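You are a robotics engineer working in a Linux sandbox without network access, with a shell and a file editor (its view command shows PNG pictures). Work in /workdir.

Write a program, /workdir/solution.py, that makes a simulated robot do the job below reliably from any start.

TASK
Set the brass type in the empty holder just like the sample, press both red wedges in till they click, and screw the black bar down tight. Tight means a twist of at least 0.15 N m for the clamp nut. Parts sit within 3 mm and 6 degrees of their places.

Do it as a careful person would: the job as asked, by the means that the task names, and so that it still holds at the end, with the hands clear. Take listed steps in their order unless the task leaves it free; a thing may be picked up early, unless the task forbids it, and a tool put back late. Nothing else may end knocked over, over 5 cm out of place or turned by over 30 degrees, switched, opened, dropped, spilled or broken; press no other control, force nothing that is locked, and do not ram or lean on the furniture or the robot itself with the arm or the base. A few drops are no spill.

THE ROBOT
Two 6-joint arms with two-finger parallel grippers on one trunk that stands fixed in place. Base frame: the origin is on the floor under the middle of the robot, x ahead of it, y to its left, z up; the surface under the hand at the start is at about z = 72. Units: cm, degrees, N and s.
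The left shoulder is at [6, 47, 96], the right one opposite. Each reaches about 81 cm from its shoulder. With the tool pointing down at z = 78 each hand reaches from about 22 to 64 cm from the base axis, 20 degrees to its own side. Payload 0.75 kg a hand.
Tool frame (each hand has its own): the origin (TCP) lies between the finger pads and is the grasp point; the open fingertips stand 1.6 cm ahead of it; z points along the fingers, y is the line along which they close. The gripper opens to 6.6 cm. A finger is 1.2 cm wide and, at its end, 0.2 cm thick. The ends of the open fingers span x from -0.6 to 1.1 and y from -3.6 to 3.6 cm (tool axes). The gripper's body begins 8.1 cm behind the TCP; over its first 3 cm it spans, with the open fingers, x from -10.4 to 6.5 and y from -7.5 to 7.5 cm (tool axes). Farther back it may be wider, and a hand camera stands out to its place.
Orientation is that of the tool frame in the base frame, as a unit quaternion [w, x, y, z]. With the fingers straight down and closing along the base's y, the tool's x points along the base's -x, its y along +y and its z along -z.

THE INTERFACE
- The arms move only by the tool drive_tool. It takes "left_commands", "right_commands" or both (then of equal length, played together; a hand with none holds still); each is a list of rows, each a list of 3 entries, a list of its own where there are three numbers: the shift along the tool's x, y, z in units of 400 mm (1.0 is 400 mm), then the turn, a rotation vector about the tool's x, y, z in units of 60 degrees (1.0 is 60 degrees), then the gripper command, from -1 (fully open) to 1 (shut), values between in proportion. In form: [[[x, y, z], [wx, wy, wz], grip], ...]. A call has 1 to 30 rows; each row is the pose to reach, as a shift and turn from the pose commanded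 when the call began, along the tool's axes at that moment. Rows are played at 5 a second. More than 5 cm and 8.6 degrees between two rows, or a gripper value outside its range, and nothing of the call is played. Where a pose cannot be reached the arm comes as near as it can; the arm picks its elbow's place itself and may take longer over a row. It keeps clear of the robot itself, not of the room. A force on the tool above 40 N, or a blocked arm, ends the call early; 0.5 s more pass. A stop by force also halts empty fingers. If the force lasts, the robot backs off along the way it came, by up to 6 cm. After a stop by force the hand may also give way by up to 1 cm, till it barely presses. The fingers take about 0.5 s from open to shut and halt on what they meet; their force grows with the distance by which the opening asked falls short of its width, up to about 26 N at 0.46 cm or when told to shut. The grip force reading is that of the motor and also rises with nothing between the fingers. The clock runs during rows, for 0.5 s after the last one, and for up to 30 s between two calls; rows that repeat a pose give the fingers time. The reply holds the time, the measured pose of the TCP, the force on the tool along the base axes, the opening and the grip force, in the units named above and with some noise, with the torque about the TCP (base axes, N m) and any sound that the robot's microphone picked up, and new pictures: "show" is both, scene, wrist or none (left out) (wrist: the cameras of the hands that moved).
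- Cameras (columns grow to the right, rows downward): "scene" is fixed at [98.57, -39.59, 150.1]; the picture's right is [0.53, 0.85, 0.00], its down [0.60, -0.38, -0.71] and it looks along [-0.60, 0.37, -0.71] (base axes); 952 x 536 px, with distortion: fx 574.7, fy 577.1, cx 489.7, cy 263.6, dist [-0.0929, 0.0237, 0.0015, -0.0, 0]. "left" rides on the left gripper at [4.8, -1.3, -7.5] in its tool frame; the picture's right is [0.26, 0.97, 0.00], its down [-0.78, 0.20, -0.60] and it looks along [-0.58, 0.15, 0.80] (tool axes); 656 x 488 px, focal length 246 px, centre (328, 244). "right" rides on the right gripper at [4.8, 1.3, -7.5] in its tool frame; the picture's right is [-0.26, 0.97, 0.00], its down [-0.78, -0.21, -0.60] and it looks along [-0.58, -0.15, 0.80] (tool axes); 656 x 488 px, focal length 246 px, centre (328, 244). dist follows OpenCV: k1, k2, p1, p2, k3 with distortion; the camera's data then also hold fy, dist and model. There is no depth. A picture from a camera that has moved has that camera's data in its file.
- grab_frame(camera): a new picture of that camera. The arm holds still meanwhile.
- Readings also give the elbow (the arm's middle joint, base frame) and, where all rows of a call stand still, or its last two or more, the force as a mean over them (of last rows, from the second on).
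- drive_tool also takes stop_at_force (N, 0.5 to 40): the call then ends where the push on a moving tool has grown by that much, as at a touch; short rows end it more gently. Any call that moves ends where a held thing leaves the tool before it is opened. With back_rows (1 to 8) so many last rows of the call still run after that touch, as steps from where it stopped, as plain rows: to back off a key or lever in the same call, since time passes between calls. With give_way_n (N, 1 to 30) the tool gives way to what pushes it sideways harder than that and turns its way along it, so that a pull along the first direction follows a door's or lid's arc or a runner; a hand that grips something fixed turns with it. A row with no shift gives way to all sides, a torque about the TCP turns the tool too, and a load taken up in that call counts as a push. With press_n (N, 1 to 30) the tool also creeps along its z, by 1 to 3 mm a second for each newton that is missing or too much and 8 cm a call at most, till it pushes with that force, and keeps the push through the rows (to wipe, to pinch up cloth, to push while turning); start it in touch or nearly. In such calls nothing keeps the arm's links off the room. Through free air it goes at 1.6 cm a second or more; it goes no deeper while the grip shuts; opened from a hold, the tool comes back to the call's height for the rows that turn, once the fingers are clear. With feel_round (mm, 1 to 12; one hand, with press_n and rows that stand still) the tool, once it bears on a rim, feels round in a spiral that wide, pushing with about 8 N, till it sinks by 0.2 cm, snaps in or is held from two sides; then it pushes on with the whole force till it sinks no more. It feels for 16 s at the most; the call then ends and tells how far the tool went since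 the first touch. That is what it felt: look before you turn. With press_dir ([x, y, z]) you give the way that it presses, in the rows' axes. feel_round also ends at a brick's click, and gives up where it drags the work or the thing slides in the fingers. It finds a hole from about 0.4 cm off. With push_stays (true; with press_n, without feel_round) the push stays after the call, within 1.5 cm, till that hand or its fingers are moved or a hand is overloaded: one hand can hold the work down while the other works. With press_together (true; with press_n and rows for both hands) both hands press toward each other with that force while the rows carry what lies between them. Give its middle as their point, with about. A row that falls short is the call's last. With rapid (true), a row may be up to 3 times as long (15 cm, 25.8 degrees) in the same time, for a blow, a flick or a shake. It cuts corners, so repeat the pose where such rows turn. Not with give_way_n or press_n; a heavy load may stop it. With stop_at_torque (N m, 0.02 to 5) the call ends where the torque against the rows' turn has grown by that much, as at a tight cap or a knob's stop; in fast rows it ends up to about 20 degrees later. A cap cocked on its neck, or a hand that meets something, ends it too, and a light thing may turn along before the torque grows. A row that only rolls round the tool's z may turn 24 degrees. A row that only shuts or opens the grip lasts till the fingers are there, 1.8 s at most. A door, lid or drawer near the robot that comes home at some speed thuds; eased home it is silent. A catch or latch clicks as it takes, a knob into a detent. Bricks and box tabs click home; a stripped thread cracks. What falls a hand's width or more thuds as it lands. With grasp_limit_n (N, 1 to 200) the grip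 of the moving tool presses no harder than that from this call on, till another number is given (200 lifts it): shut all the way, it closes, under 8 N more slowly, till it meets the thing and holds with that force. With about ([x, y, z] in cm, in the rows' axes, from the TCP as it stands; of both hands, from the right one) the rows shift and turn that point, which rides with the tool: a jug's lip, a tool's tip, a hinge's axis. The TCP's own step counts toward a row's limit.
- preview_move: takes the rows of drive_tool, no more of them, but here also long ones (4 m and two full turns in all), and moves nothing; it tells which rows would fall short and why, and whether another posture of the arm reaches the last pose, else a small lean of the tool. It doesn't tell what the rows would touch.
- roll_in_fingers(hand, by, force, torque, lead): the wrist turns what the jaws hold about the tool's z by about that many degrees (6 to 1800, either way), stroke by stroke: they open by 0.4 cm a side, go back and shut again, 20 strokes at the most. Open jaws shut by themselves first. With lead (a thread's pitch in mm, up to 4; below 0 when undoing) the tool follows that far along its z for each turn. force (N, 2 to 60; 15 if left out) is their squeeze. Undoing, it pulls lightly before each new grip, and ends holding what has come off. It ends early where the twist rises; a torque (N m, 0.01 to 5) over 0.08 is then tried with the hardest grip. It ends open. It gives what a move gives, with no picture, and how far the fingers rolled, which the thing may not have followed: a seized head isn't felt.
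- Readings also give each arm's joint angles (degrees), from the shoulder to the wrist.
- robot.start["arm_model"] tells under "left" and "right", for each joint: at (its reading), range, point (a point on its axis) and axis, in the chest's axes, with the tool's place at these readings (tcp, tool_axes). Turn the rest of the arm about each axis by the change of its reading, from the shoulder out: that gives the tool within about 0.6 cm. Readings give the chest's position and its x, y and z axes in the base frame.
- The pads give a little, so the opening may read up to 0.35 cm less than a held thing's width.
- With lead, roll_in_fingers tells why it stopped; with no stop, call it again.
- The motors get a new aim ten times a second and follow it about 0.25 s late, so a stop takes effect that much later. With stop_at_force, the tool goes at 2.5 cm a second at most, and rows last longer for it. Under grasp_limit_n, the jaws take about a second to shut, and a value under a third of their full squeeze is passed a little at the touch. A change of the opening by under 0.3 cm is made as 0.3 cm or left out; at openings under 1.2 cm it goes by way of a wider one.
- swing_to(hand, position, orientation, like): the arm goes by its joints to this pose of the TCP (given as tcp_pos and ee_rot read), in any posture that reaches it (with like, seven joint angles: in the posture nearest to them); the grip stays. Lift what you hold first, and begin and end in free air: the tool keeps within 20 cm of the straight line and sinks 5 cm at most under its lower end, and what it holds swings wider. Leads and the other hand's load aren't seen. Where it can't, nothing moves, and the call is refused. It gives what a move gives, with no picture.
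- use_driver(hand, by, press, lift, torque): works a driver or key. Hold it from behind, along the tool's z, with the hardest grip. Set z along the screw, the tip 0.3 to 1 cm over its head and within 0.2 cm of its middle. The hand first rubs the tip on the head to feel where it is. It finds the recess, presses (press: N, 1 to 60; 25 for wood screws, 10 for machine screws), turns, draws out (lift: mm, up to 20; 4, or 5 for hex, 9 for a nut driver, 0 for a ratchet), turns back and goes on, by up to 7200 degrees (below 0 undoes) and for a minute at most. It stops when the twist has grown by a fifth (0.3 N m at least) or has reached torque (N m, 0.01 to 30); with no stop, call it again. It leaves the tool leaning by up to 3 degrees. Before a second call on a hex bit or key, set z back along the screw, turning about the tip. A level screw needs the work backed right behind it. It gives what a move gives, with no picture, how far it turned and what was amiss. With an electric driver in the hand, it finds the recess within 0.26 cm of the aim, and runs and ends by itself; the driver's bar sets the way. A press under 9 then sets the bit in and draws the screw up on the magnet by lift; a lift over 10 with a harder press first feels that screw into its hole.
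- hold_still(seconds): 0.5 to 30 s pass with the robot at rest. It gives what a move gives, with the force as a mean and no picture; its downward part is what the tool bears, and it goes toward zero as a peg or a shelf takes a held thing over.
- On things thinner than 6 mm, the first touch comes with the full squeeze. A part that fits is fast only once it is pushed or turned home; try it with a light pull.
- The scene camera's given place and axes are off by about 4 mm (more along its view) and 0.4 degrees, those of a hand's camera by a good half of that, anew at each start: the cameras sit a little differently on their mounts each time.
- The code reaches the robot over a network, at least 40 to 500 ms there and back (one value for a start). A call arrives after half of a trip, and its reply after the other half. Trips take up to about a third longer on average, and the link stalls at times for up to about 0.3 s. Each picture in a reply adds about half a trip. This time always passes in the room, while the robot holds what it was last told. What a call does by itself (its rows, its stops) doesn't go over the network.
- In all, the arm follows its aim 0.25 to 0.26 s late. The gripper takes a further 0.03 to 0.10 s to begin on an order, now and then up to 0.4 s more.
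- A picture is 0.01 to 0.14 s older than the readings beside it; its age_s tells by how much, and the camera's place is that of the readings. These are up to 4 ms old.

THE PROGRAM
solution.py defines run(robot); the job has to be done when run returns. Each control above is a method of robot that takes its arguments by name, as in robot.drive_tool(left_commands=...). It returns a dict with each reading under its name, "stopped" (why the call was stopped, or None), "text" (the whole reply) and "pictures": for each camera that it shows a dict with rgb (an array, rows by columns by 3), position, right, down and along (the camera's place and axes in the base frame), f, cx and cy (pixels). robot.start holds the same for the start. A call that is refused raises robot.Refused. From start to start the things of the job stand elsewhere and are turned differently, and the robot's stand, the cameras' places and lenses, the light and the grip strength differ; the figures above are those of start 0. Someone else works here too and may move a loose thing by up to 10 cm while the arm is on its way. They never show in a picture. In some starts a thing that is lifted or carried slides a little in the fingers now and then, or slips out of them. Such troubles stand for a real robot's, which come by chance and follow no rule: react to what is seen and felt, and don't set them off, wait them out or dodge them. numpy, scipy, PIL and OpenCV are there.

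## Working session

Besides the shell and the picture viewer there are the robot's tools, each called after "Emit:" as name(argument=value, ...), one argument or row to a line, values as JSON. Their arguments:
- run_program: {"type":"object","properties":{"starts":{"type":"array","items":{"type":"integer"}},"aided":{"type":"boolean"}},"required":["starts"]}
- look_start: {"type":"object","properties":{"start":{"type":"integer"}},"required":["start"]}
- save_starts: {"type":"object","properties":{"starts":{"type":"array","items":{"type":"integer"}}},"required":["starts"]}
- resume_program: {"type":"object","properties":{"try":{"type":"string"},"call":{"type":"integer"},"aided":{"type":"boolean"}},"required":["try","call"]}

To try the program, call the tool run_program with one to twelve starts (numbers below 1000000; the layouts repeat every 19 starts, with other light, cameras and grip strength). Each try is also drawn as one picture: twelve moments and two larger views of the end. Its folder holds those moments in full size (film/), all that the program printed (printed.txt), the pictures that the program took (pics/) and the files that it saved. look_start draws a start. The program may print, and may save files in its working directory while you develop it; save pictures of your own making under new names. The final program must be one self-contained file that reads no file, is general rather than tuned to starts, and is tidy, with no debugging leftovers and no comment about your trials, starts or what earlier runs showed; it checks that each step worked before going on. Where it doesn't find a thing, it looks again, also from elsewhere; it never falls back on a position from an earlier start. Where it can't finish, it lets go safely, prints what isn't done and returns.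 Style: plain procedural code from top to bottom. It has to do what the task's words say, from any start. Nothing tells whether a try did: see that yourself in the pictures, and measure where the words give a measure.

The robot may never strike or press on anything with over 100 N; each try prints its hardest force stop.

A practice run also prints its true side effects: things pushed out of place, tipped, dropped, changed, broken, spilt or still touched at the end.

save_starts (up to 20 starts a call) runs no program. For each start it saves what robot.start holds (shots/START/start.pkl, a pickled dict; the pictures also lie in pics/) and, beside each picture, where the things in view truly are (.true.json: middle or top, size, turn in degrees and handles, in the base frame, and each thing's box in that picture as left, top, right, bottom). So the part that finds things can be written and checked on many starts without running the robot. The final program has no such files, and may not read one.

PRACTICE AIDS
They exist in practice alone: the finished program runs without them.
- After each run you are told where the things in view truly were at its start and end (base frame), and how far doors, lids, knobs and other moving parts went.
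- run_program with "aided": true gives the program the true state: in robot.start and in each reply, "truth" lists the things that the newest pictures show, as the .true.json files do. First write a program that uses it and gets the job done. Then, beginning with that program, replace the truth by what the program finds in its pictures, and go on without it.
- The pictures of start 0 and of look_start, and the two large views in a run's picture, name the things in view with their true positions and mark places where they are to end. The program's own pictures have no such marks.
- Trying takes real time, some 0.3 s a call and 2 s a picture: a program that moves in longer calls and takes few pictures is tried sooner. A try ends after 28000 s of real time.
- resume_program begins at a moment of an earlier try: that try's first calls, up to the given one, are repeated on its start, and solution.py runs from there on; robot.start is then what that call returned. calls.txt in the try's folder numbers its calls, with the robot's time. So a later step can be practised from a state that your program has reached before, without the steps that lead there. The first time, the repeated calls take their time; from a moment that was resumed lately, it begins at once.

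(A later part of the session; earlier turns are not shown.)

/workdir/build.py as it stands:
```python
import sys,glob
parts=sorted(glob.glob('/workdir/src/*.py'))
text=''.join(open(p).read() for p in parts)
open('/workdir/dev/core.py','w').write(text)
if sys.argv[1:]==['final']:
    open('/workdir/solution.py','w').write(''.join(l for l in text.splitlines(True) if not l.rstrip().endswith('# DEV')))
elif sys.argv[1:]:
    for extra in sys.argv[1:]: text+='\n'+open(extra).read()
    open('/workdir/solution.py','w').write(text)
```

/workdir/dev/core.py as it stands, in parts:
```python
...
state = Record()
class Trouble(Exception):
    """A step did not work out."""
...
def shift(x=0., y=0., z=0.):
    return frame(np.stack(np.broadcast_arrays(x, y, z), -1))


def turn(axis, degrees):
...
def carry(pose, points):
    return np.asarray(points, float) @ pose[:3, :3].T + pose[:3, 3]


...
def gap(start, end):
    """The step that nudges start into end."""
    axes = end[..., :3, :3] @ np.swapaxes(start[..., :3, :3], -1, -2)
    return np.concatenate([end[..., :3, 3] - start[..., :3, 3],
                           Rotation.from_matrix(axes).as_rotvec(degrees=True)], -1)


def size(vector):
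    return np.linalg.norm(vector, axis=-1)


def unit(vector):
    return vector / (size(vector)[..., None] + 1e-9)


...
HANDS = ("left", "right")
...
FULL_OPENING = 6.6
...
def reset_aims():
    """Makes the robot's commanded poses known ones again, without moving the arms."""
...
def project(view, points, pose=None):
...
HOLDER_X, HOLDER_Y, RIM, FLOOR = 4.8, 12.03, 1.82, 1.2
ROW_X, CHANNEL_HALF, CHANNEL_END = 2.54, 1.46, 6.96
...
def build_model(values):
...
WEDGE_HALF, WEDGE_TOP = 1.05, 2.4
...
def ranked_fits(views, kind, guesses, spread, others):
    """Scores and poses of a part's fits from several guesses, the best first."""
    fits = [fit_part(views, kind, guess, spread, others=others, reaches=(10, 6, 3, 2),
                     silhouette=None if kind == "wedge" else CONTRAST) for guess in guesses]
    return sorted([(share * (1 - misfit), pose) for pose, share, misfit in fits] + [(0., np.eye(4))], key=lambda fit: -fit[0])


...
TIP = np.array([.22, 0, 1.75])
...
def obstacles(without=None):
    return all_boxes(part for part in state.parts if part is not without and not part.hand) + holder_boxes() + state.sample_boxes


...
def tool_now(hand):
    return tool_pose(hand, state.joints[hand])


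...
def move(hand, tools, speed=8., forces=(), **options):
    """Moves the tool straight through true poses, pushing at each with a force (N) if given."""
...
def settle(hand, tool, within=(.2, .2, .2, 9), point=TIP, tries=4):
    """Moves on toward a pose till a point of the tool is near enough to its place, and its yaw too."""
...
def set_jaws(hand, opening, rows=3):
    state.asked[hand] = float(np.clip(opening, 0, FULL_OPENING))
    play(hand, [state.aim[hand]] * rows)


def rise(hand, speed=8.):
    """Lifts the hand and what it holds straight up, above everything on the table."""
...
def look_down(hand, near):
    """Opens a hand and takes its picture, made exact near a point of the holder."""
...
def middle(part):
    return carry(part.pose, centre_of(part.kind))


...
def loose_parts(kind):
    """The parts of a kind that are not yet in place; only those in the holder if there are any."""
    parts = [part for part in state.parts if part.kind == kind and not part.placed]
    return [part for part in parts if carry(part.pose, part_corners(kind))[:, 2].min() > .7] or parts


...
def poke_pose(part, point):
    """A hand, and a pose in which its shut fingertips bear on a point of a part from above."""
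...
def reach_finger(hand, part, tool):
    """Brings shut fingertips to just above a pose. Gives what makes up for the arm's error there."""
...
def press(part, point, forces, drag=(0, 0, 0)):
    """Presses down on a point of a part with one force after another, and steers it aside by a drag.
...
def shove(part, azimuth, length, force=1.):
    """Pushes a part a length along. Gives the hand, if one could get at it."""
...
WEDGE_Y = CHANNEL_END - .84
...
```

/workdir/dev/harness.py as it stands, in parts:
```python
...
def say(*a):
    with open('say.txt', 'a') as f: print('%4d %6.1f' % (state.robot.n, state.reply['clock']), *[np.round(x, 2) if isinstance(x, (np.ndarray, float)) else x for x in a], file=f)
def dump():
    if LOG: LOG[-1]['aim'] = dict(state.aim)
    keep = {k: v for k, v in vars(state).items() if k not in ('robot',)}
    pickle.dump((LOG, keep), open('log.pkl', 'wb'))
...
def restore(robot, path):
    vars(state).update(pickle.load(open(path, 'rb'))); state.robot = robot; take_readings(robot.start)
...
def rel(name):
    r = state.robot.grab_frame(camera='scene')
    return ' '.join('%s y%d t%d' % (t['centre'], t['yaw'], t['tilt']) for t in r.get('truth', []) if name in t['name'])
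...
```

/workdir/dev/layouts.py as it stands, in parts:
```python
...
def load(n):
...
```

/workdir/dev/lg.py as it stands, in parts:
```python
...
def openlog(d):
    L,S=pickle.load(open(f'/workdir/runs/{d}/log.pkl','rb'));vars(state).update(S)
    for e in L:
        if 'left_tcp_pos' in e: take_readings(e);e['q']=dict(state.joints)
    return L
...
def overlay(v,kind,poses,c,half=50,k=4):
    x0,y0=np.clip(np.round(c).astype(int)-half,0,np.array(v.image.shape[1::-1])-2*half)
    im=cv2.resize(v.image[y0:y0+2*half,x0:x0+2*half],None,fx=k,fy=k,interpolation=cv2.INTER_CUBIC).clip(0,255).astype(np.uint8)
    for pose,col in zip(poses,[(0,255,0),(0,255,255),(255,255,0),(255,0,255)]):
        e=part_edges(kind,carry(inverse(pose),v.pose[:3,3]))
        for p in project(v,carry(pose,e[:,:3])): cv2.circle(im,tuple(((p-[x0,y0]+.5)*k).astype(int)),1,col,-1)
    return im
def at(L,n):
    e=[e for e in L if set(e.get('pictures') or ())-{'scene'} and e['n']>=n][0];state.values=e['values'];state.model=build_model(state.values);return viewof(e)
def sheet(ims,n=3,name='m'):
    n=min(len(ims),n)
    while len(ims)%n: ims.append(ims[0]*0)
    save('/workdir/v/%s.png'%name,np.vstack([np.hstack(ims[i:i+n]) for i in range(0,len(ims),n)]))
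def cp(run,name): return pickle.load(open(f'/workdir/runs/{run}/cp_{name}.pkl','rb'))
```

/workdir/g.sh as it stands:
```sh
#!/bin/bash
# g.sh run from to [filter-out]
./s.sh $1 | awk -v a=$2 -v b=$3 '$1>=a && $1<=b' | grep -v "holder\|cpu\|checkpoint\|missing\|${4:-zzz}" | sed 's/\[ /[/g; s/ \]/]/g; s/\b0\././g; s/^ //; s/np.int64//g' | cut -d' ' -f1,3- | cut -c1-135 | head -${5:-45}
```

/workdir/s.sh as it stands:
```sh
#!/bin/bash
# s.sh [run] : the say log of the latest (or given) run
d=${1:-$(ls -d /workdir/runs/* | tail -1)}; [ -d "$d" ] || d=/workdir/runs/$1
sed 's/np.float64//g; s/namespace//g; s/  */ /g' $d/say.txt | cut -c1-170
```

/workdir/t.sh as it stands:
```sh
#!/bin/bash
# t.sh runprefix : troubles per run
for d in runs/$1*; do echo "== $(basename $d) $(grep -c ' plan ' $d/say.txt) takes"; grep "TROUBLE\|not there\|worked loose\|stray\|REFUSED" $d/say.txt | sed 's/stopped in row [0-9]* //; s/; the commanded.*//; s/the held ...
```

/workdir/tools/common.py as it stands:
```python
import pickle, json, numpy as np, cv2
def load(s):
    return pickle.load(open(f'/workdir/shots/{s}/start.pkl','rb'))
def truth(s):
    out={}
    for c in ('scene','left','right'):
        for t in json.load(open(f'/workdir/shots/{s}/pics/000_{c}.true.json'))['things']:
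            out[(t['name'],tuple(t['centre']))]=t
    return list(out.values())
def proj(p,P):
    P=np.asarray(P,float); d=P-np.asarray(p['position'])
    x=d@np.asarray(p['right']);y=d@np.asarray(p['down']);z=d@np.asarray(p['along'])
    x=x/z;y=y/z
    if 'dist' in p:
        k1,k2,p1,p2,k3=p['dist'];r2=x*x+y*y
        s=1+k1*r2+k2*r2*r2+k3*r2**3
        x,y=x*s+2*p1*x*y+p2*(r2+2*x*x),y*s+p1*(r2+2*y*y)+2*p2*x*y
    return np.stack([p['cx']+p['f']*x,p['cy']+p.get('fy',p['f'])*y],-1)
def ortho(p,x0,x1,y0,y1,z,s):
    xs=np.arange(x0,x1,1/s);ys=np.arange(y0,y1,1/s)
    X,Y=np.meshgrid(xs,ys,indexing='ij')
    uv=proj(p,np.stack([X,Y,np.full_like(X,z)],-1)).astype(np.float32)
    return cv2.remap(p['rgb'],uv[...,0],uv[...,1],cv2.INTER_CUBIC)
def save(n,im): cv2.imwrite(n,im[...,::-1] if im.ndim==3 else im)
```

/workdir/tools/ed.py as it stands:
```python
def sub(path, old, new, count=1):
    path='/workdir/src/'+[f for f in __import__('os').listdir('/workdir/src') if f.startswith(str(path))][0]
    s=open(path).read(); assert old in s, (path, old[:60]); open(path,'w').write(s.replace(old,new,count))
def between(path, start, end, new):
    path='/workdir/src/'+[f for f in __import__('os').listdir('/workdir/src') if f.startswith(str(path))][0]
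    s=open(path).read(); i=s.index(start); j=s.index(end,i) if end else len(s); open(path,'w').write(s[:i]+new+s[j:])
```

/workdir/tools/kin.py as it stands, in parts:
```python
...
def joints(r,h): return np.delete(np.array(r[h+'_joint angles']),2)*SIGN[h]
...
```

Emit:
run_program(
  starts=[32,35,37,41,47,52],
)

```text
start 32: the program ran to its end; ended at 1902 s after 902 calls; force stops 0; side effects: none; picture: runs/039_start32/film.png
truly, at the start (base frame, cm): letter k type middle [59.2, 35.2, 73.6], turned -138.0 degrees; letter e type middle [53.5, 10.2, 73.6], turned 115.0 degrees; letter e type middle [55.9, 19.2, 73.6], turned 72.0 degrees; letter p type middle [47.1, 6.5, 73.6], turned 31.0 degrees; letter s type middle [53.9, 27.1, 73.6], turned 127.0 degrees; flower type middle [47.3, 13.0, 73.6], turned 105.0 degrees; letter w type middle [49.1, 20.7, 73.6], turned 74.0 degrees; letter a type middle [59.6, 8.5, 73.6], turned 174.0 degrees; letter r type middle [44.6, 25.8, 73.6], turned -83.0 degrees; letter m type middle [63.6, 20.4, 73.6], turned 38.0 degrees; flower type middle [44.3, -8.1, 73.6], turned 169.0 degrees; clamp bar middle [51.6, -38.4, 73.2], turned -76.0 degrees; red wedge middle [45.1, -0.9, 72.8], turned 162.0 degrees; clamp nut middle [48.1, -17.3, 72.7], turned 101.0 degrees; red wedge middle [51.0, 1.8, 72.8], turned 72.0 degrees; clamp nut middle [51.3, -23.8, 72.7], turned -134.0 degrees
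truly, at the end (base frame, cm): letter k type middle [60.0, -11.9, 74.8], turned -90.0 degrees; letter e type middle [60.0, -10.0, 74.9], turned -90.0 degrees; letter e type middle [60.0, -8.2, 74.8], turned -90.0 degrees; letter p type middle [60.0, -6.3, 74.8], turned -90.0 degrees; letter s type middle [60.0, -4.4, 74.8], turned -90.0 degrees; flower type middle [54.9, -2.1, 74.8], turned 90.0 degrees; letter w type middle [55.0, -11.6, 74.9], turned -90.0 degrees; letter a type middle [54.9, -9.1, 74.8], turned -90.0 degrees; letter r type middle [55.0, -6.9, 74.9], turned -90.0 degrees; letter m type middle [55.0, -4.5, 74.8], turned -90.0 degrees; flower type middle [60.1, -2.1, 74.9], turned 90.0 degrees; clamp bar middle [57.5, -6.0, 75.1], turned 90.0 degrees; red wedge middle [60.0, 0.1, 74.4], turned 92.0 degrees; clamp nut middle [57.5, 4.2, 75.5], turned -128.0 degrees; red wedge middle [55.0, 0.1, 74.4], turned 90.0 degrees; clamp nut middle [57.5, -16.2, 75.5], turned 71.0 degrees
clock 1901.7

start 35: the program ran to its end; ended at 1773 s after 779 calls; force stops 0; side effects: none; picture: runs/039_start35/film.png
truly, at the start (base frame, cm): letter k type middle [48.2, 39.4, 73.6], turned -73.0 degrees; letter e type middle [61.2, -15.9, 73.6], turned -166.0 degrees; letter e type middle [54.7, 28.4, 73.6], turned -100.0 degrees; letter p type middle [52.1, 33.3, 73.6], turned -15.0 degrees; letter s type middle [57.1, 37.9, 73.6], turned -11.0 degrees; flower type middle [58.9, 20.9, 73.6], turned 153.0 degrees; letter w type middle [50.1, 28.4, 73.6], turned -84.0 degrees; letter a type middle [49.5, 5.7, 73.6], turned -6.0 degrees; letter r type middle [50.9, -4.3, 73.6], turned -164.0 degrees; letter m type middle [45.8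, 11.8, 73.6], turned 54.0 degrees; flower type middle [43.9, 2.7, 73.6], turned 150.0 degrees; clamp bar middle [47.8, -27.5, 73.2], turned -89.0 degrees; red wedge middle [53.0, -18.9, 72.8], turned -17.0 degrees; clamp nut middle [52.6, -28.7, 72.7], turned -107.0 degrees; red wedge middle [44.5, -11.8, 72.8], turned -34.0 degrees; clamp nut middle [49.4, -11.9, 72.7], turned -153.0 degrees
truly, at the end (base frame, cm): letter k type middle [60.0, -6.9, 74.8], turned -90.0 degrees; letter e type middle [60.0, -4.9, 74.9], turned -90.0 degrees; letter e type middle [60.1, -3.1, 74.8], turned -90.0 degrees; letter p type middle [60.1, -1.3, 74.8], turned -90.0 degrees; letter s type middle [60.1, 0.7, 74.8], turned -90.0 degrees; flower type middle [60.1, 2.9, 74.8], turned 90.0 degrees; letter w type middle [55.0, -6.6, 74.8], turned -90.0 degrees; letter a type middle [55.0, -4.1, 74.9], turned -90.0 degrees; letter r type middle [55.0, -1.8, 74.8], turned -90.0 degrees; letter m type middle [54.9, 0.5, 74.9], turned -90.0 degrees; flower type middle [54.9, 2.9, 74.9], turned 90.0 degrees; clamp bar middle [57.5, -0.9, 75.1], turned -90.0 degrees; red wedge middle [55.0, 5.1, 74.4], turned 90.0 degrees; clamp nut middle [57.5, -11.2, 75.5], turned -82.0 degrees; red wedge middle [60.0, 5.1, 74.4], turned 91.0 degrees; clamp nut middle [57.5, 9.2, 75.5], turned 172.0 degrees
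clock 1773.3

start 37: the program ran to its end; ended at 1681 s after 650 calls; force stops 1, the hardest at 61 N; side effects: none; picture: runs/039_start37/film.png
truly, at the start (base frame, cm): letter k type middle [53.9, 34.3, 73.6], turned 26.0 degrees; letter e type middle [60.1, 21.5, 73.6], turned 163.0 degrees; letter e type middle [46.6, 34.0, 73.6], turned 24.0 degrees; letter p type middle [57.2, 7.5, 73.6], turned -5.0 degrees; letter s type middle [63.1, 8.9, 73.6], turned 13.0 degrees; flower type middle [50.4, 13.3, 73.6], turned -96.0 degrees; letter w type middle [50.0, -1.5, 73.6], turned -163.0 degrees; letter a type middle [53.7, 21.9, 73.6], turned 80.0 degrees; letter r type middle [44.0, 24.4, 73.6], turned 72.0 degrees; letter m type middle [44.3, 5.5, 73.6], turned 127.0 degrees; flower type middle [52.5, 8.3, 73.6], turned -48.0 degrees; clamp bar middle [47.3, -39.2, 73.2], turned 117.0 degrees; red wedge middle [47.2, -8.6, 72.8], turned -84.0 degrees; clamp nut middle [48.4, -16.3, 72.7], turned -54.0 degrees; red wedge middle [43.1, -8.2, 72.8], turned 1.0 degrees; clamp nut middle [48.6, -24.5, 72.7], turned -37.0 degrees
truly, at the end (base frame, cm): letter k type middle [60.0, -11.9, 74.8], turned -90.0 degrees; letter e type middle [60.0, -8.1, 74.9], turned -90.0 degrees; letter e type middle [60.0, -9.9, 74.8], turned -90.0 degrees; letter p type middle [60.0, -6.3, 74.9], turned -90.0 degrees; letter s type middle [60.1, -4.3, 74.8], turned -90.0 degrees; flower type middle [54.9, -2.0, 74.9], turned -90.0 degrees; letter w type middle [54.9, -11.6, 74.8], turned -90.0 degrees; letter a type middle [54.9, -9.1, 74.8], turned -90.0 degrees; letter r type middle [54.9, -6.8, 74.8], turned -90.0 degrees; letter m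 type middle [54.9, -4.5, 74.8], turned -90.0 degrees; flower type middle [60.0, -2.1, 74.8], turned -90.0 degrees; clamp bar middle [47.3, -39.2, 73.2], turned 117.0 degrees; red wedge middle [60.1, 0.0, 74.2], turned 89.0 degrees; clamp nut middle [48.4, -16.3, 72.7], turned -54.0 degrees; red wedge middle [43.1, -8.2, 72.8], turned 1.0 degrees; clamp nut middle [48.6, -24.5, 72.7], turned -37.0 degrees
FAILED 13 pressing a wedge in stopped in row 4 (left hand): the held thing left the tool; the commanded pose is now the measured one
clock 1681.3

start 41: the program ran to its end; ended at 2163 s after 989 calls; force stops 0; side effects: none; picture: runs/039_start41/film.png
truly, at the start (base frame, cm): letter k type middle [47.2, -6.5, 73.6], turned -32.0 degrees; letter e type middle [45.5, -1.2, 73.6], turned 123.0 degrees; letter e type middle [46.1, 28.8, 73.6], turned -161.0 degrees; letter p type middle [41.9, 22.2, 73.6], turned -179.0 degrees; letter s type middle [50.7, 24.7, 73.6], turned 175.0 degrees; flower type middle [58.2, 16.1, 73.6], turned -18.0 degrees; letter w type middle [57.1, 32.5, 73.6], turned 178.0 degrees; letter a type middle [63.9, 17.3, 73.6], turned -30.0 degrees; letter r type middle [58.9, 21.6, 73.6], turned -71.0 degrees; letter m type middle [48.9, 33.8, 73.6], turned 38.0 degrees; flower type middle [47.4, 6.4, 73.6], turned -66.0 degrees; clamp bar middle [49.6, -33.4, 73.2], turned -87.0 degrees; red wedge middle [57.9, 10.7, 72.8], turned 41.0 degrees; clamp nut middle [45.6, -14.2, 72.7], turned 94.0 degrees; red wedge middle [45.3, 11.1, 72.8], turned -165.0 degrees; clamp nut middle [44.8, -30.8, 72.7], turned -20.0 degrees
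truly, at the end (base frame, cm): letter k type middle [60.0, -11.9, 74.9], turned -90.0 degrees; letter e type middle [60.1, -9.9, 74.9], turned -90.0 degrees; letter e type middle [60.0, -8.1, 74.9], turned -90.0 degrees; letter p type middle [60.0, -6.3, 74.9], turned -90.0 degrees; letter s type middle [60.0, -4.3, 74.9], turned -90.0 degrees; flower type middle [54.9, -2.1, 74.9], turned -90.0 degrees; letter w type middle [55.0, -11.6, 74.9], turned -90.0 degrees; letter a type middle [54.9, -9.1, 74.8], turned -90.0 degrees; letter r type middle [54.9, -6.8, 74.9], turned -90.0 degrees; letter m type middle [54.9, -4.5, 74.9], turned -90.0 degrees; flower type middle [45.3, -8.7, 73.7], turned -66.0 degrees; clamp bar middle [57.6, -6.0, 75.1], turned 90.0 degrees; red wedge middle [55.0, 0.1, 74.4], turned 90.0 degrees; clamp nut middle [57.5, 4.2, 75.5], turned -1.0 degrees; red wedge middle [60.0, 0.1, 74.4], turned 90.0 degrees; clamp nut middle [57.5, -16.2, 75.5], turned -174.0 degrees
clock 2163.0

start 47: the program ran to its end; ended at 452 s after 205 calls; force stops 0; side effects: none; picture: runs/039_start47/film.png
truly, at the start (base frame, cm): letter k type middle [53.9, 27.8, 73.6], turned 17.0 degrees; letter e type middle [58.9, 27.9, 73.6], turned 177.0 degrees; letter e type middle [46.2, 6.8, 73.6], turned -73.0 degrees; letter p type middle [50.3, 34.9, 73.6], turned -93.0 degrees; letter s type middle [48.1, 27.8, 73.6], turned -148.0 degrees; flower type middle [61.0, 33.1, 73.6], turned 101.0 degrees; letter w type middle [56.0, 9.8, 73.6], turned -31.0 degrees; letter a type middle [60.6, 22.7, 73.6], turned 87.0 degrees; letter r type middle [50.0, -8.7, 73.6], turned -177.0 degrees; letter m type middle [50.8, 2.6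, 73.6], turned -172.0 degrees; flower type middle [64.1, 27.2, 73.6], turned -83.0 degrees; clamp bar middle [50.4, -34.8, 73.2], turned -84.0 degrees; red wedge middle [47.2, 17.6, 72.8], turned 161.0 degrees; clamp nut middle [45.2, 2.2, 72.7], turned -143.0 degrees; red wedge middle [55.3, 21.8, 72.8], turned -32.0 degrees; clamp nut middle [55.6, -19.6, 72.7], turned -153.0 degrees
truly, at the end (base frame, cm): letter k type middle [60.0, -11.9, 74.8], turned -90.0 degrees; letter e type middle [60.0, -8.0, 74.9], turned -90.0 degrees; letter e type middle [60.0, -9.9, 74.9], turned -90.0 degrees; letter p type middle [60.0, -6.1, 74.9], turned -90.0 degrees; letter s type middle [66.6, -1.0, 73.6], turned 99.0 degrees; flower type middle [61.0, 33.1, 73.6], turned 101.0 degrees; letter w type middle [56.0, 9.8, 73.6], turned -31.0 degrees; letter a type middle [60.6, 22.7, 73.6], turned 87.0 degrees; letter r type middle [50.0, -8.7, 73.6], turned -177.0 degrees; letter m type middle [50.8, 2.6, 73.6], turned -172.0 degrees; flower type middle [64.1, 27.2, 73.6], turned -83.0 degrees; clamp bar middle [50.4, -34.8, 73.2], turned -84.0 degrees; red wedge middle [47.2, 17.6, 72.8], turned 161.0 degrees; clamp nut middle [45.2, 2.2, 72.7], turned -143.0 degrees; red wedge middle [55.3, 21.8, 72.8], turned -32.0 degrees; clamp nut middle [55.6, -19.6, 72.7], turned -153.0 degrees
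FAILED 6 setting the S no hand can get at the S
clock 451.9

start 52: the program ran to its end; ended at 1743 s after 848 calls; force stops 0; side effects: none; picture: runs/039_start52/film.png
truly, at the start (base frame, cm): letter k type middle [45.7, 27.9, 73.6], turned 86.0 degrees; letter e type middle [51.1, -9.4, 73.6], turned -147.0 degrees; letter e type middle [43.3, 1.6, 73.6], turned -151.0 degrees; letter p type middle [45.1, 39.8, 73.6], turned -83.0 degrees; letter s type middle [57.8, 13.6, 73.6], turned -16.0 degrees; flower type middle [53.5, 40.7, 73.6], turned 21.0 degrees; letter w type middle [49.2, 12.4, 73.6], turned 176.0 degrees; letter a type middle [64.4, 33.8, 73.6], turned 109.0 degrees; letter r type middle [53.2, 31.4, 73.6], turned -69.0 degrees; letter m type middle [60.1, 28.7, 73.6], turned -92.0 degrees; flower type middle [51.6, 17.8, 73.6], turned -144.0 degrees; clamp bar middle [46.0, -27.5, 73.2], turned -102.0 degrees; red wedge middle [63.2, 15.5, 72.8], turned -123.0 degrees; clamp nut middle [45.8, 18.7, 72.7], turned 22.0 degrees; red wedge middle [48.8, 7.7, 72.8], turned 86.0 degrees; clamp nut middle [53.3, -26.2, 72.7], turned 144.0 degrees
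truly, at the end (base frame, cm): letter k type middle [60.0, -6.9, 74.8], turned -90.0 degrees; letter e type middle [60.0, -4.9, 74.9], turned -90.0 degrees; letter e type middle [60.1, -3.1, 74.9], turned -90.0 degrees; letter p type middle [60.1, -1.3, 74.8], turned -90.0 degrees; letter s type middle [60.1, 0.7, 74.8], turned -90.0 degrees; flower type middle [60.1, 2.9, 74.8], turned -90.0 degrees; letter w type middle [55.0, -6.6, 74.9], turned -90.0 degrees; letter a type middle [54.9, -4.1, 74.8], turned -90.0 degrees; letter r type middle [55.0, -1.8, 74.8], turned -90.0 degrees; letter m type middle [54.9, 0.5, 74.8], turned -90.0 degrees; flower type middle [54.9, 2.9, 74.9], turned 90.0 degrees; clamp bar middle [57.5, -1.0, 75.1], turned -90.0 degrees; red wedge middle [55.0, 5.1, 74.4], turned 91.0 degrees; clamp nut middle [57.5, 9.2, 75.5], turned -122.0 degrees; red wedge middle [60.0, 5.1, 74.4], turned 91.0 degrees; clamp nut middle [57.5, -11.2, 75.5], turned 138.0 degrees
clock 1743.2
```

```bash
cd /workdir; ./t.sh 039 500; ./s.sh 039_start41 | grep -n "STEP [78]" | cut -c1-60; ./g.sh 039_start41 $(./s.sh 039_start41 | awk '/STEP 7/{print $1}') $(./s.sh 039_start41 | awk '/STEP 8/{print $1}') "settled" 40
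```

```text
== 039_start32 28 takes

== 039_start35 24 takes
67  (right hand): SLIP;

== 039_start37 30 takes
45  not there 0.19;398  the wedge did not click;408  worked loose wedge 0 0.8;418  stray wedge;427  (left hand): the force on the tool passed its limit at 61 N (the readings are from after the stop);439  the fingers missed the wedge;455  stray wedge;461  the fingers missed the wedge;475  stray wedge;485  (left hand): SLIP;498  stray wedge;504  stray wedge;504  stray nut;513  stray wedge;522  (left hand): SLIP;537  stray wedge;545  (left hand): SLIP;561  stray wedge;570  (left hand): SLIP;586  st

== 039_start41 29 takes
436  the wedge did not click;452  the wedge is not in the hand as it should be;477  not there 0.32;490  stray wedge;

== 039_start47 10 takes
154  (right hand): SLIP;165  stray S;167  no hand can get at the S;171  no hand can get at the S;175  no hand can get at the S;179  no hand can get at the S;183  no hand can get at the S;187  no hand can get at the S;191  no hand can get at the S;195  no hand can get at the S;201  no hand can get at the S;

== 039_start52 25 takes
83  (right hand): SLIP;93  stray E;228  (left hand): SLIP;352  no camera can be brought to see the place;

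94: 161 365.5 STEP 7 setting the flower
111: 187 420.0 STEP 8 setting the W
161 inspected S .79 [.05 .11 .] .66 [-. .1 .1 -.8 -1. -2.8]
161 STEP 7 setting the flower
161 plan flower left 10.39 [-10.09 12.45 -.01 -.02 .23 113.37] tilt 37.46 w 3.2 False
170 in hand flower .72 3.1 [-.07 .05 -.04 .23 .02 .5]
170 way 47 (yaw=(90.0), lean=-16, start=(5.303753551287273), rest=(-9), short=(1.4137535512872734)) 6.77
172 down [-.08 -.03 .01 .14 .1 .08] 3.1 65.87
177 inspected flower .85 [.07 -.01 -.] .87 [.1 -. -. -. -.4 -.1]
177 shove options 641
177 finger left 6.19 tilt 45.0 [-43.8 63.42 54.48 29.99 21.19 -81.28]
183 shoved [-.21 -.29 .23]
187 inspected flower .7 [.08 .03 .01] .64 [.2 . . -.4 -2.2 .1]
187 STEP 8 setting the W
187 plan W left 4.38 [-.3 38.62 . .05 -.03 178.55] tilt 7.48 w 2.7 [-13. 9. . -. -. -135.]
```

```bash
cd /workdir; ./g.sh 039_start41 385 560 "settled\|press [0-9]* .* $\|turned" 48
```

```text
385 centred .62 [-.28 .09] 2.18
393 lowered .15 [-1.14 1.1 -.02 2.27 .34 .07]
398 centred .72 [-.33 .06] 1.23
398 finger left 4.92 tilt 52.5 [-44.16 63.39 56.76 55.03 14.65 59.]
417 inspected wedge .69 [.3 -.08 -.03] .42 [-.2 .8 1.6 -6.4 -5.3 2.5]
417 finger left 4.93 tilt 52.5 [-44.19 63.5 56.58 54.88 14.72 59.17]
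436 inspected wedge .7 [.26 -.08 -.04] .42 [. .1 .7 -21. -8.4 4.1]
436 TROUBLE the wedge did not click
439 plan wedge right 26.02 [2.8 6.04 1.16 -.49 1.44 -90.44] tilt 47.0 w 2.1 [-13. 9. . -. -. -90.]
452 in hand wedge .14 1.86 [-.19 -.21 -. .05 -.03 .02]
452 TROUBLE the wedge is not in the hand as it should be
474 plan wedge left 8.57 [-12.98 -.83 . . . -75.] tilt 37.5 w 2.1 False
477 not there .32
490 stray wedge [4. 7.75 2.] .51 [2.52 6.1 1.23 .19 .22 89.25] .03
490 plan wedge left 25.38 [2.52 6.1 1.23 .19 .22 89.25] tilt 48.73 w 2.1 [-13. 22. . . . 60.]
500 in hand wedge .31 2.0 [-.19 -.06 .09 .04 .02 -.07]
503 plan wedge left 7.94 [-12.95 22.03 . . . 60.] tilt 30.0 w 2.1 False
510 in hand wedge .71 2.0 [-.05 .02 .01 -.08 -.04 -.]
510 way 11 [2.25 6.12 1.92 -23.51 -23.51 87.75] 6.97
512 packed [-.61 -1.47 1.93 -.75 -.25 -.82]
514 lowered .15 [-.02 -.11 .08 .01 -.19 -.19]
519 centred .7 [-.4 .37] 1.55
524 lowered .15 [-.39 .59 .35 .35 -.08 .18]
529 centred .89 [-.03 .11] -.9
529 finger left 4.55 tilt 52.5 [-44.41 62.96 57.64 57.06 14.55 56.81]
540 press 18 [-.13 .2 -.22] [1.93 -1.23] 62.63 snap
542 STEP 14 pressing a wedge in
542 plan wedge left 9.33 [1.35 17.52 .8 32.2 -85.75 32.21] tilt 22.5 w 2.4 [-6.84 17.31 .8 11.77 -89.44 11.77]
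550 in hand wedge .66 2.3 [-.01 -.03 .03 .11 -.05 -.02]
553 plan wedge left 5.28 [-6.8 17.28 .8 11.77 -89.44 11.77] tilt 45.0 w 2.1 False
560 in hand wedge .45 2.0 [.07 -. .06 -.09 .04 .01]
560 way 8 [-2.62 6.12 1.62 -9.42 -9.42 89.64] 4.11
```

```bash
cd /workdir; ./g.sh 039_start41 335 385 "zzz" 24; cat > dev/t74.py <<'E'
from lg import *
L=openlog('039_start41')
ims=[]
for n in (356,385,398,439,452,490):
    v=at(L,n); c=project(v,np.array([ROW_X,5,3.]))
    ims.append(overlay(v,'wedge',[],c,70,3))
sheet(ims,3)
E
cd dev; python t74.py
```

```text
338 in hand wedge .72 2.3 [.01 -. .25 -.05 -.16 -.]
341 plan wedge left 9.32 [-6.89 17.35 .8 119.27 15.7 -119.27] tilt 45.0 w 2.1 False
345 settled 0 [-.01 .01 .14 -.01]
349 in hand wedge .7 2.0 [-.04 -. .09 -.04 -.09 -.04]
349 way 5 [2.25 6.12 1.92 23.51 -23.51 -87.75] 7.21
351 packed [.01 -.31 1.31 -.21 -.31 .02]
352 settled 0 [-.01 .05 .11 .03]
353 lowered .15 [. -.1 .05 .12 -.21 .02]
358 centred .79 [-.32 .07] .95
363 settled 3 [.21 .1 .04 .4]
367 settled 3 [.02 .08 -.01 .23]
368 lowered .15 [.07 .38 .22 .64 -.32 .84]
373 centred .66 [-.31 .11] 2.27
375 settled 1 [.09 . .09 .15]
379 settled 3 [-.05 .11 -.11 .07]
380 lowered .15 [-.65 .64 -.02 1.38 -.06 .4]
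385 centred .62 [-.28 .09] 2.18
```

View /workdir/v/m.png

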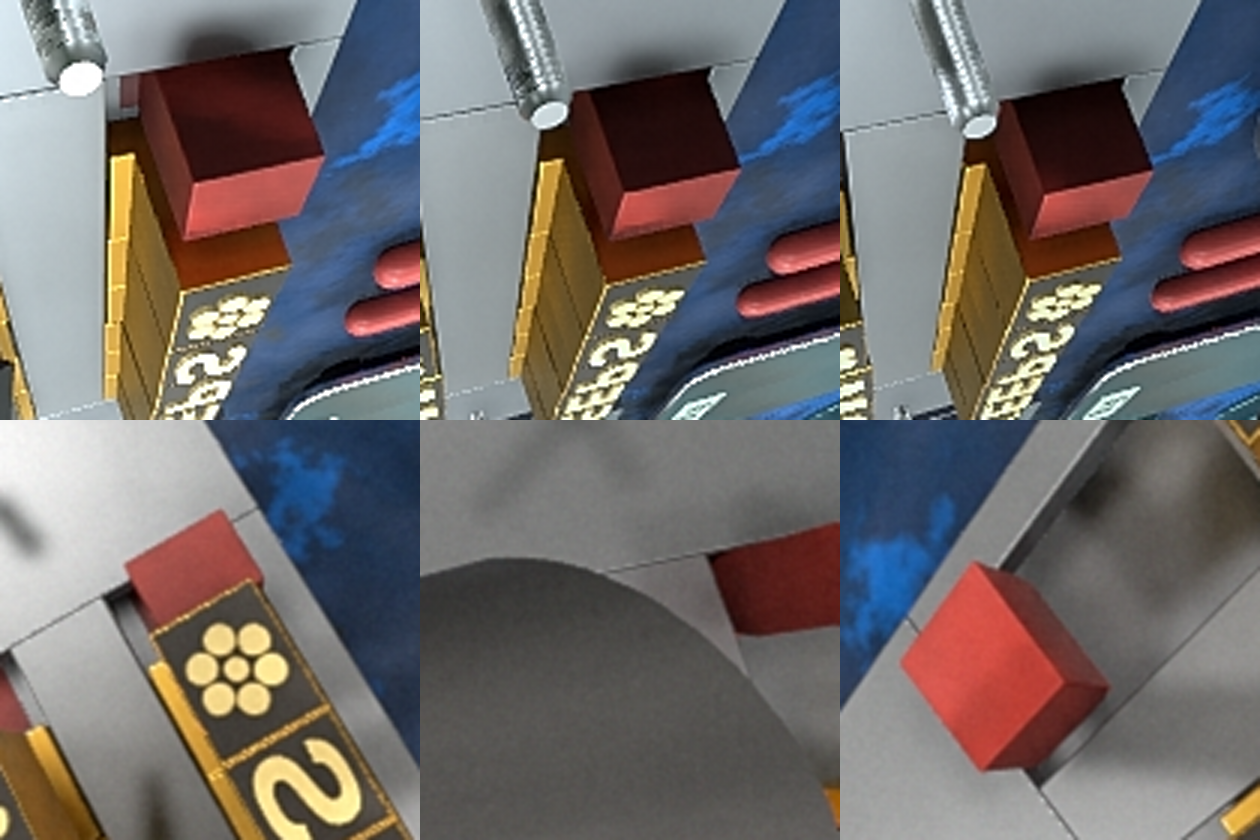

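```bash
cd /workdir/tools; python - <<'E'
from ed import *
between(70,'''def press(part, point, forces, drag=(0, 0, 0)):''','''def shove(part''','''def press(part, point, forces, drag=(0, 0)):
    """Presses down on a point of a part with one force after another, and drags it aside by a step if one is given.

    Gives the hand, and whether there was a click.
    """
    hand, tool = poke_pose(part, point)
    if not hand:
        raise Trouble("no finger can get at the " + part.kind)
    tool = reach_finger(hand, part, tool) @ tool
    settle(hand, shift(z=.3) @ tool, (.1, .1, .3, 9))
    move(hand, [tool], 6., [(0, 0, -2)], rest=2)
    tool = shift(*drag) @ shift(*(carry(tool_now(hand), TIP) - carry(tool, TIP))[:2]) @ tool
    state.heard, push, clicked = "", np.zeros(3), False
    for force in forces:
        push[2] = -force
        move(hand, [tool], 6., [push], rest=2)
        miss = carry(tool, TIP) - carry(tool_now(hand), TIP)
        say('press', force, -miss, push[:2], state.joints[hand][1], state.heard)  # DEV
        clicked = "snap" in state.heard or "click" in state.heard
        if clicked or abs(miss[2]) > 1.2 or any(drag) and miss[:2] @ unit(np.array(drag)) < .06:
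            break
        push = (push + 7 * miss).clip(-7, 7)
    move(hand, [shift(z=.5) @ tool_now(hand)], 3.)
    rise(hand)
    return hand, clicked


''')
E
cd ..; cat > dev/e11.py <<'E'
def main(robot):
    restore(robot, '/workdir/runs/039_start41/cp_s13.pkl')
    state.asked = {h: FULL_OPENING for h in HANDS}; reset_aims()
    part = min(loose_parts('wedge'), key=lambda p: size(middle(p) - W0)); x = ROW_X
    seat = shift(x, WEDGE_Y, FLOOR) @ turn(2, 90); seats, play = [shift(step) @ seat for step in (0, -.3, .3)], (.2, .1, .08, 2, 2, 4)
    hand = 'left'
    for i in range(6):
        score, part.pose = ranked_fits([look_down(hand, seat[:3, 3])], "wedge", seats, play, obstacles(part))[0]
        top = carry(part.pose, (0, 0, WEDGE_TOP)); miss = (carry(seat, (0, 0, WEDGE_TOP)) - top)[:2]
        say('centred', score, miss, gap(part.pose, seat)[5], rel('wedge'))
        part.pose = shift(*-miss) @ seat
        goal = miss + [(0, 0), (0, 0), (.3, 0), (0, 0), (0, 0), (0, 0)][i]
        if size(goal) > .12: hand, _ = press(part, top - np.r_[unit(goal) * .3, 0], [2] * 5, goal)
    say(press(part, top, (3, 7, 11, 15, 18, 21, 24, 26, 28)))
E
./s.sh 039_start41 | awk '$1>=325 && $1<=338' | grep "plan\|STEP" | cut -c1-100; sed -n '356,360p' runs/039_start41/calls.txt | cut -c1-100
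```

```text
 330 746.8 plan wedge left 12.72 [-13.32 16.86 0.79 -11.77 89.44 11.86] tilt 0.06 w 2.4 [ -6.84 17.3
356 816.9 s drive_tool
357 818.3 s drive_tool
358 819.3 s drive_tool
359 821.6 s drive_tool
360 823.0 s drive_tool
```

```bash
cd /workdir; sed -i "s/part = min(loose_parts('wedge'), key=lambda p: size(middle(p) - W0))/part = max(loose_parts('wedge'), key=lambda p: size(middle(p) - (1.35,17.5,1)))/" dev/e11.py; python build.py dev/harness.py dev/e11.py
```

```text
(no output)
```

Emit:
resume_program(
  try="039_start41",
  call=358,
  aided=true,
)

```text
start 41: the program ran to its end; ended at 958 s after 87 calls; force stops 0; side effects: none; picture: runs/040_start41/film.png
truly, at the start (base frame, cm): letter k type middle [47.2, -6.5, 73.6], turned -32.0 degrees; letter e type middle [45.5, -1.2, 73.6], turned 123.0 degrees; letter e type middle [46.1, 28.8, 73.6], turned -161.0 degrees; letter p type middle [41.9, 22.2, 73.6], turned -179.0 degrees; letter s type middle [50.7, 24.7, 73.6], turned 175.0 degrees; flower type middle [58.2, 16.1, 73.6], turned -18.0 degrees; letter w type middle [57.1, 32.5, 73.6], turned 178.0 degrees; letter a type middle [63.9, 17.3, 73.6], turned -30.0 degrees; letter r type middle [58.9, 21.6, 73.6], turned -71.0 degrees; letter m type middle [48.9, 33.8, 73.6], turned 38.0 degrees; flower type middle [47.4, 6.4, 73.6], turned -66.0 degrees; clamp bar middle [49.6, -33.4, 73.2], turned -87.0 degrees; red wedge middle [57.9, 10.7, 72.8], turned 41.0 degrees; clamp nut middle [45.6, -14.2, 72.7], turned 94.0 degrees; red wedge middle [45.3, 11.1, 72.8], turned -165.0 degrees; clamp nut middle [44.8, -30.8, 72.7], turned -20.0 degrees
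truly, at the end (base frame, cm): letter k type middle [60.0, -11.9, 74.8], turned -90.0 degrees; letter e type middle [60.0, -10.0, 74.8], turned -90.0 degrees; letter e type middle [60.0, -8.2, 74.9], turned -90.0 degrees; letter p type middle [60.1, -6.3, 74.9], turned -90.0 degrees; letter s type middle [60.1, -4.4, 74.9], turned -90.0 degrees; flower type middle [54.9, -2.0, 74.9], turned -90.0 degrees; letter w type middle [55.0, -11.6, 74.8], turned -90.0 degrees; letter a type middle [55.0, -9.1, 74.9], turned -90.0 degrees; letter r type middle [54.9, -6.9, 74.8], turned -90.0 degrees; letter m type middle [55.0, -4.5, 74.8], turned -90.0 degrees; flower type middle [60.1, -2.1, 74.8], turned -90.0 degrees; clamp bar middle [49.6, -33.4, 73.2], turned -87.0 degrees; red wedge middle [57.9, 10.7, 72.8], turned 41.0 degrees; clamp nut middle [45.6, -14.2, 72.7], turned 94.0 degrees; red wedge middle [60.3, 0.1, 74.4], turned 90.0 degrees; clamp nut middle [44.8, -30.8, 72.7], turned -20.0 degrees
```

```bash
cd /workdir; ./s.sh | grep -v "holder\|settled" | sed 's/\b0\././g' | cut -d' ' -f2,4- | cut -c1-125
```

```text
4 centred .73 [-.3 .08] .7 [57.9, 10.7, 72.8] y41 t90 [60.4, .0, 74.4] y90 t0
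4 finger left 5.72 tilt 52.5 [-44.04 64. 55.44 52.53 15. 61.65]
12 press 2 [-.03 .1 -.16] [. .] 63.51 
17 centred .66 [-.36 .06] -.1 [57.9, 10.7, 72.8] y41 t90 [60.4, .0, 74.4] y90 t0
17 finger left 5.5 tilt 52.5 [-43.97 64.09 55.37 52.56 14.94 61.68]
25 press 2 [ .03 .07 -.07] [. .] 63.39 
30 centred .65 [-.36 .06] -.09 [57.9, 10.7, 72.8] y41 t90 [60.4, .0, 74.4] y90 t0
32 centred .65 [-.36 .05] -.12 [57.9, 10.7, 72.8] y41 t90 [60.4, .0, 74.4] y90 t0
32 finger left 5.48 tilt 52.5 [-43.96 64.1 55.39 52.7 14.92 61.55]
41 press 2 [ .03 .17 -.1 ] [. .] 63.12 
46 centred .62 [-.35 .06] -.03 [57.9, 10.7, 72.8] y41 t90 [60.4, .0, 74.4] y90 t0
46 finger left 5.48 tilt 52.5 [-43.98 64.09 55.41 52.78 14.92 61.46]
54 press 2 [-.02 .28 -.13] [. .] 63.29 
59 centred .62 [-.33 .05] -.09 [57.9, 10.7, 72.8] y41 t90 [60.4, .0, 74.4] y90 t0
59 finger left 5.4 tilt 52.5 [-43.98 64.04 55.53 53.05 14.87 61.19]
67 press 2 [ .13 .09 -.11] [. .] 63.22 
68 press 2 [-.43 -.29 -.1 ] [-.92 -.66] 62.83 
70 finger left 4.81 tilt 52.5 [-44.16 63.48 56.73 55.46 14.61 58.61]
77 press 3 [-.02 .08 -.1 ] [. .] 63.21 
78 press 7 [-.03 .09 -.1 ] [ .11 -.57] 63.18 
79 press 11 [-.07 .1 -.11] [ .3 -1.21] 63.1 
80 press 15 [-.13 .12 -.12] [ .78 -1.92] 63.03 
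81 press 18 [-.13 .11 -.14] [ 1.7 -2.79] 63.06 
82 press 21 [-.17 .13 -.13] [ 2.59 -3.53] 62.98 
83 press 24 [-.17 .11 -.13] [ 3.78 -4.41] 62.96 
84 press 26 [-.18 .12 -.12] [ 4.95 -5.18] 62.93 
85 press 28 [-.19 .13 -.12] [ 6.24 -6.03] 62.87 
87 ('left', False)
```

```bash
cd /workdir; cat > dev/mkcp.py <<'E'
"""mkcp.py run step n -> /workdir/dev/cp.pkl : the step's checkpoint with the arm's state at call n"""
from lg import *
run,step,n=sys.argv[1],sys.argv[2],int(sys.argv[3])
L=openlog(run); S=cp(run,step); e=[e for e in L if e['n']==n][0]; f=[e for e in L if e['n']==n+1][0]
S.update(values=f['values'],aim=f['aim0'],load=e['load'],asked=e['asked']); vars(state).update(S); S['model']=build_model(f['values'])
pickle.dump(S,open('/workdir/dev/cp.pkl','wb'))
E
python build.py; cd dev; python mkcp.py 039_start41 s13 353; cat > e12.py <<'E'
def w(): return ' '.join(s for s in rel('wedge').replace('] y','|y').replace(' [',';[').split(';') if s[1]=='6' or s[1:3] in('59','58'))
def main(robot):
    restore(robot, '/workdir/dev/cp.pkl'); hand = 'left'
    say('start', w(), state.opening[hand], carry(tool_now(hand), TIP), tool_now(hand)[:3, 1], tool_now(hand)[:3, 2])
    state.load[hand] = 0.
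    for o in (2.0, 2.35, 2.7, 3.05, 3.4):
        set_jaws(hand, o, 3); say('open', o, w(), state.opening[hand], carry(tool_now(hand), TIP))
    t = tool_now(hand)
    for z in (.3, .6, 1, 1.5, 2.2):
        move(hand, [shift(z=z) @ t], 3.); say('up', z, w(), carry(tool_now(hand), TIP))
E
cd ..; python build.py dev/harness.py dev/e12.py
```

```text
(no output)
```

Emit:
resume_program(
  try="039_start41",
  call=353,
  aided=true,
)

```text
start 41: the program ran to its end; ended at 833 s after 21 calls; force stops 0; side effects: none; picture: runs/041_start41/film.png
truly, at the start (base frame, cm): letter k type middle [47.2, -6.5, 73.6], turned -32.0 degrees; letter e type middle [45.5, -1.2, 73.6], turned 123.0 degrees; letter e type middle [46.1, 28.8, 73.6], turned -161.0 degrees; letter p type middle [41.9, 22.2, 73.6], turned -179.0 degrees; letter s type middle [50.7, 24.7, 73.6], turned 175.0 degrees; flower type middle [58.2, 16.1, 73.6], turned -18.0 degrees; letter w type middle [57.1, 32.5, 73.6], turned 178.0 degrees; letter a type middle [63.9, 17.3, 73.6], turned -30.0 degrees; letter r type middle [58.9, 21.6, 73.6], turned -71.0 degrees; letter m type middle [48.9, 33.8, 73.6], turned 38.0 degrees; flower type middle [47.4, 6.4, 73.6], turned -66.0 degrees; clamp bar middle [49.6, -33.4, 73.2], turned -87.0 degrees; red wedge middle [57.9, 10.7, 72.8], turned 41.0 degrees; clamp nut middle [45.6, -14.2, 72.7], turned 94.0 degrees; red wedge middle [45.3, 11.1, 72.8], turned -165.0 degrees; clamp nut middle [44.8, -30.8, 72.7], turned -20.0 degrees
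truly, at the end (base frame, cm): letter k type middle [60.0, -11.9, 74.8], turned -90.0 degrees; letter e type middle [60.0, -10.0, 74.9], turned -90.0 degrees; letter e type middle [60.0, -8.2, 74.9], turned -90.0 degrees; letter p type middle [60.1, -6.3, 74.8], turned -90.0 degrees; letter s type middle [60.1, -4.4, 74.8], turned -90.0 degrees; flower type middle [54.9, -2.0, 74.9], turned -90.0 degrees; letter w type middle [55.0, -11.6, 74.8], turned -90.0 degrees; letter a type middle [55.0, -9.1, 74.9], turned -90.0 degrees; letter r type middle [54.9, -6.9, 74.8], turned -90.0 degrees; letter m type middle [55.0, -4.5, 74.8], turned -90.0 degrees; flower type middle [60.1, -2.1, 74.8], turned -90.0 degrees; clamp bar middle [49.6, -33.4, 73.2], turned -87.0 degrees; red wedge middle [57.9, 10.7, 72.8], turned 41.0 degrees; clamp nut middle [45.6, -14.2, 72.7], turned 94.0 degrees; red wedge middle [60.3, 0.0, 74.4], turned 89.0 degrees; clamp nut middle [44.8, -30.8, 72.7], turned -20.0 degrees
```

```bash
cd /workdir; ./s.sh | grep -v "holder\|settled" | sed 's/\b0\././g' | cut -d' ' -f2,4- | cut -c1-125
```

```text
1 start [59.1, .1, 75.1|y90 t30 2.0 [1.44 6.32 3.36] [ .87 -. .5 ] [ .35 -.71 -.61]
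3 open 2.0 [59.5, .0, 74.8|y91 t31 2.08 [1.6 6.46 3.41]
5 open 2.35 [60.3, .0, 74.4|y89 t0 2.38 [1.67 6.39 3.54]
7 open 2.7 [60.3, .0, 74.4|y89 t0 2.67 [1.67 6.47 3.42]
9 open 3.05 [60.3, .0, 74.4|y89 t0 3.08 [1.63 6.48 3.38]
11 open 3.4 [60.3, .0, 74.4|y89 t0 3.38 [1.6 6.48 3.36]
13 up .3 [60.3, .0, 74.4|y89 t0 [1.39 6.51 3.2 ]
15 up .6 [60.3, .0, 74.4|y89 t0 [1.4 6.54 3.6 ]
17 up 1 [60.3, .0, 74.4|y89 t0 [1.62 6.58 4.23]
19 up 1.5 [60.3, .0, 74.4|y89 t0 [1.45 6.7 4.58]
21 up 2.2 [60.3, .0, 74.4|y89 t0 [1.46 6.64 5.11]
```

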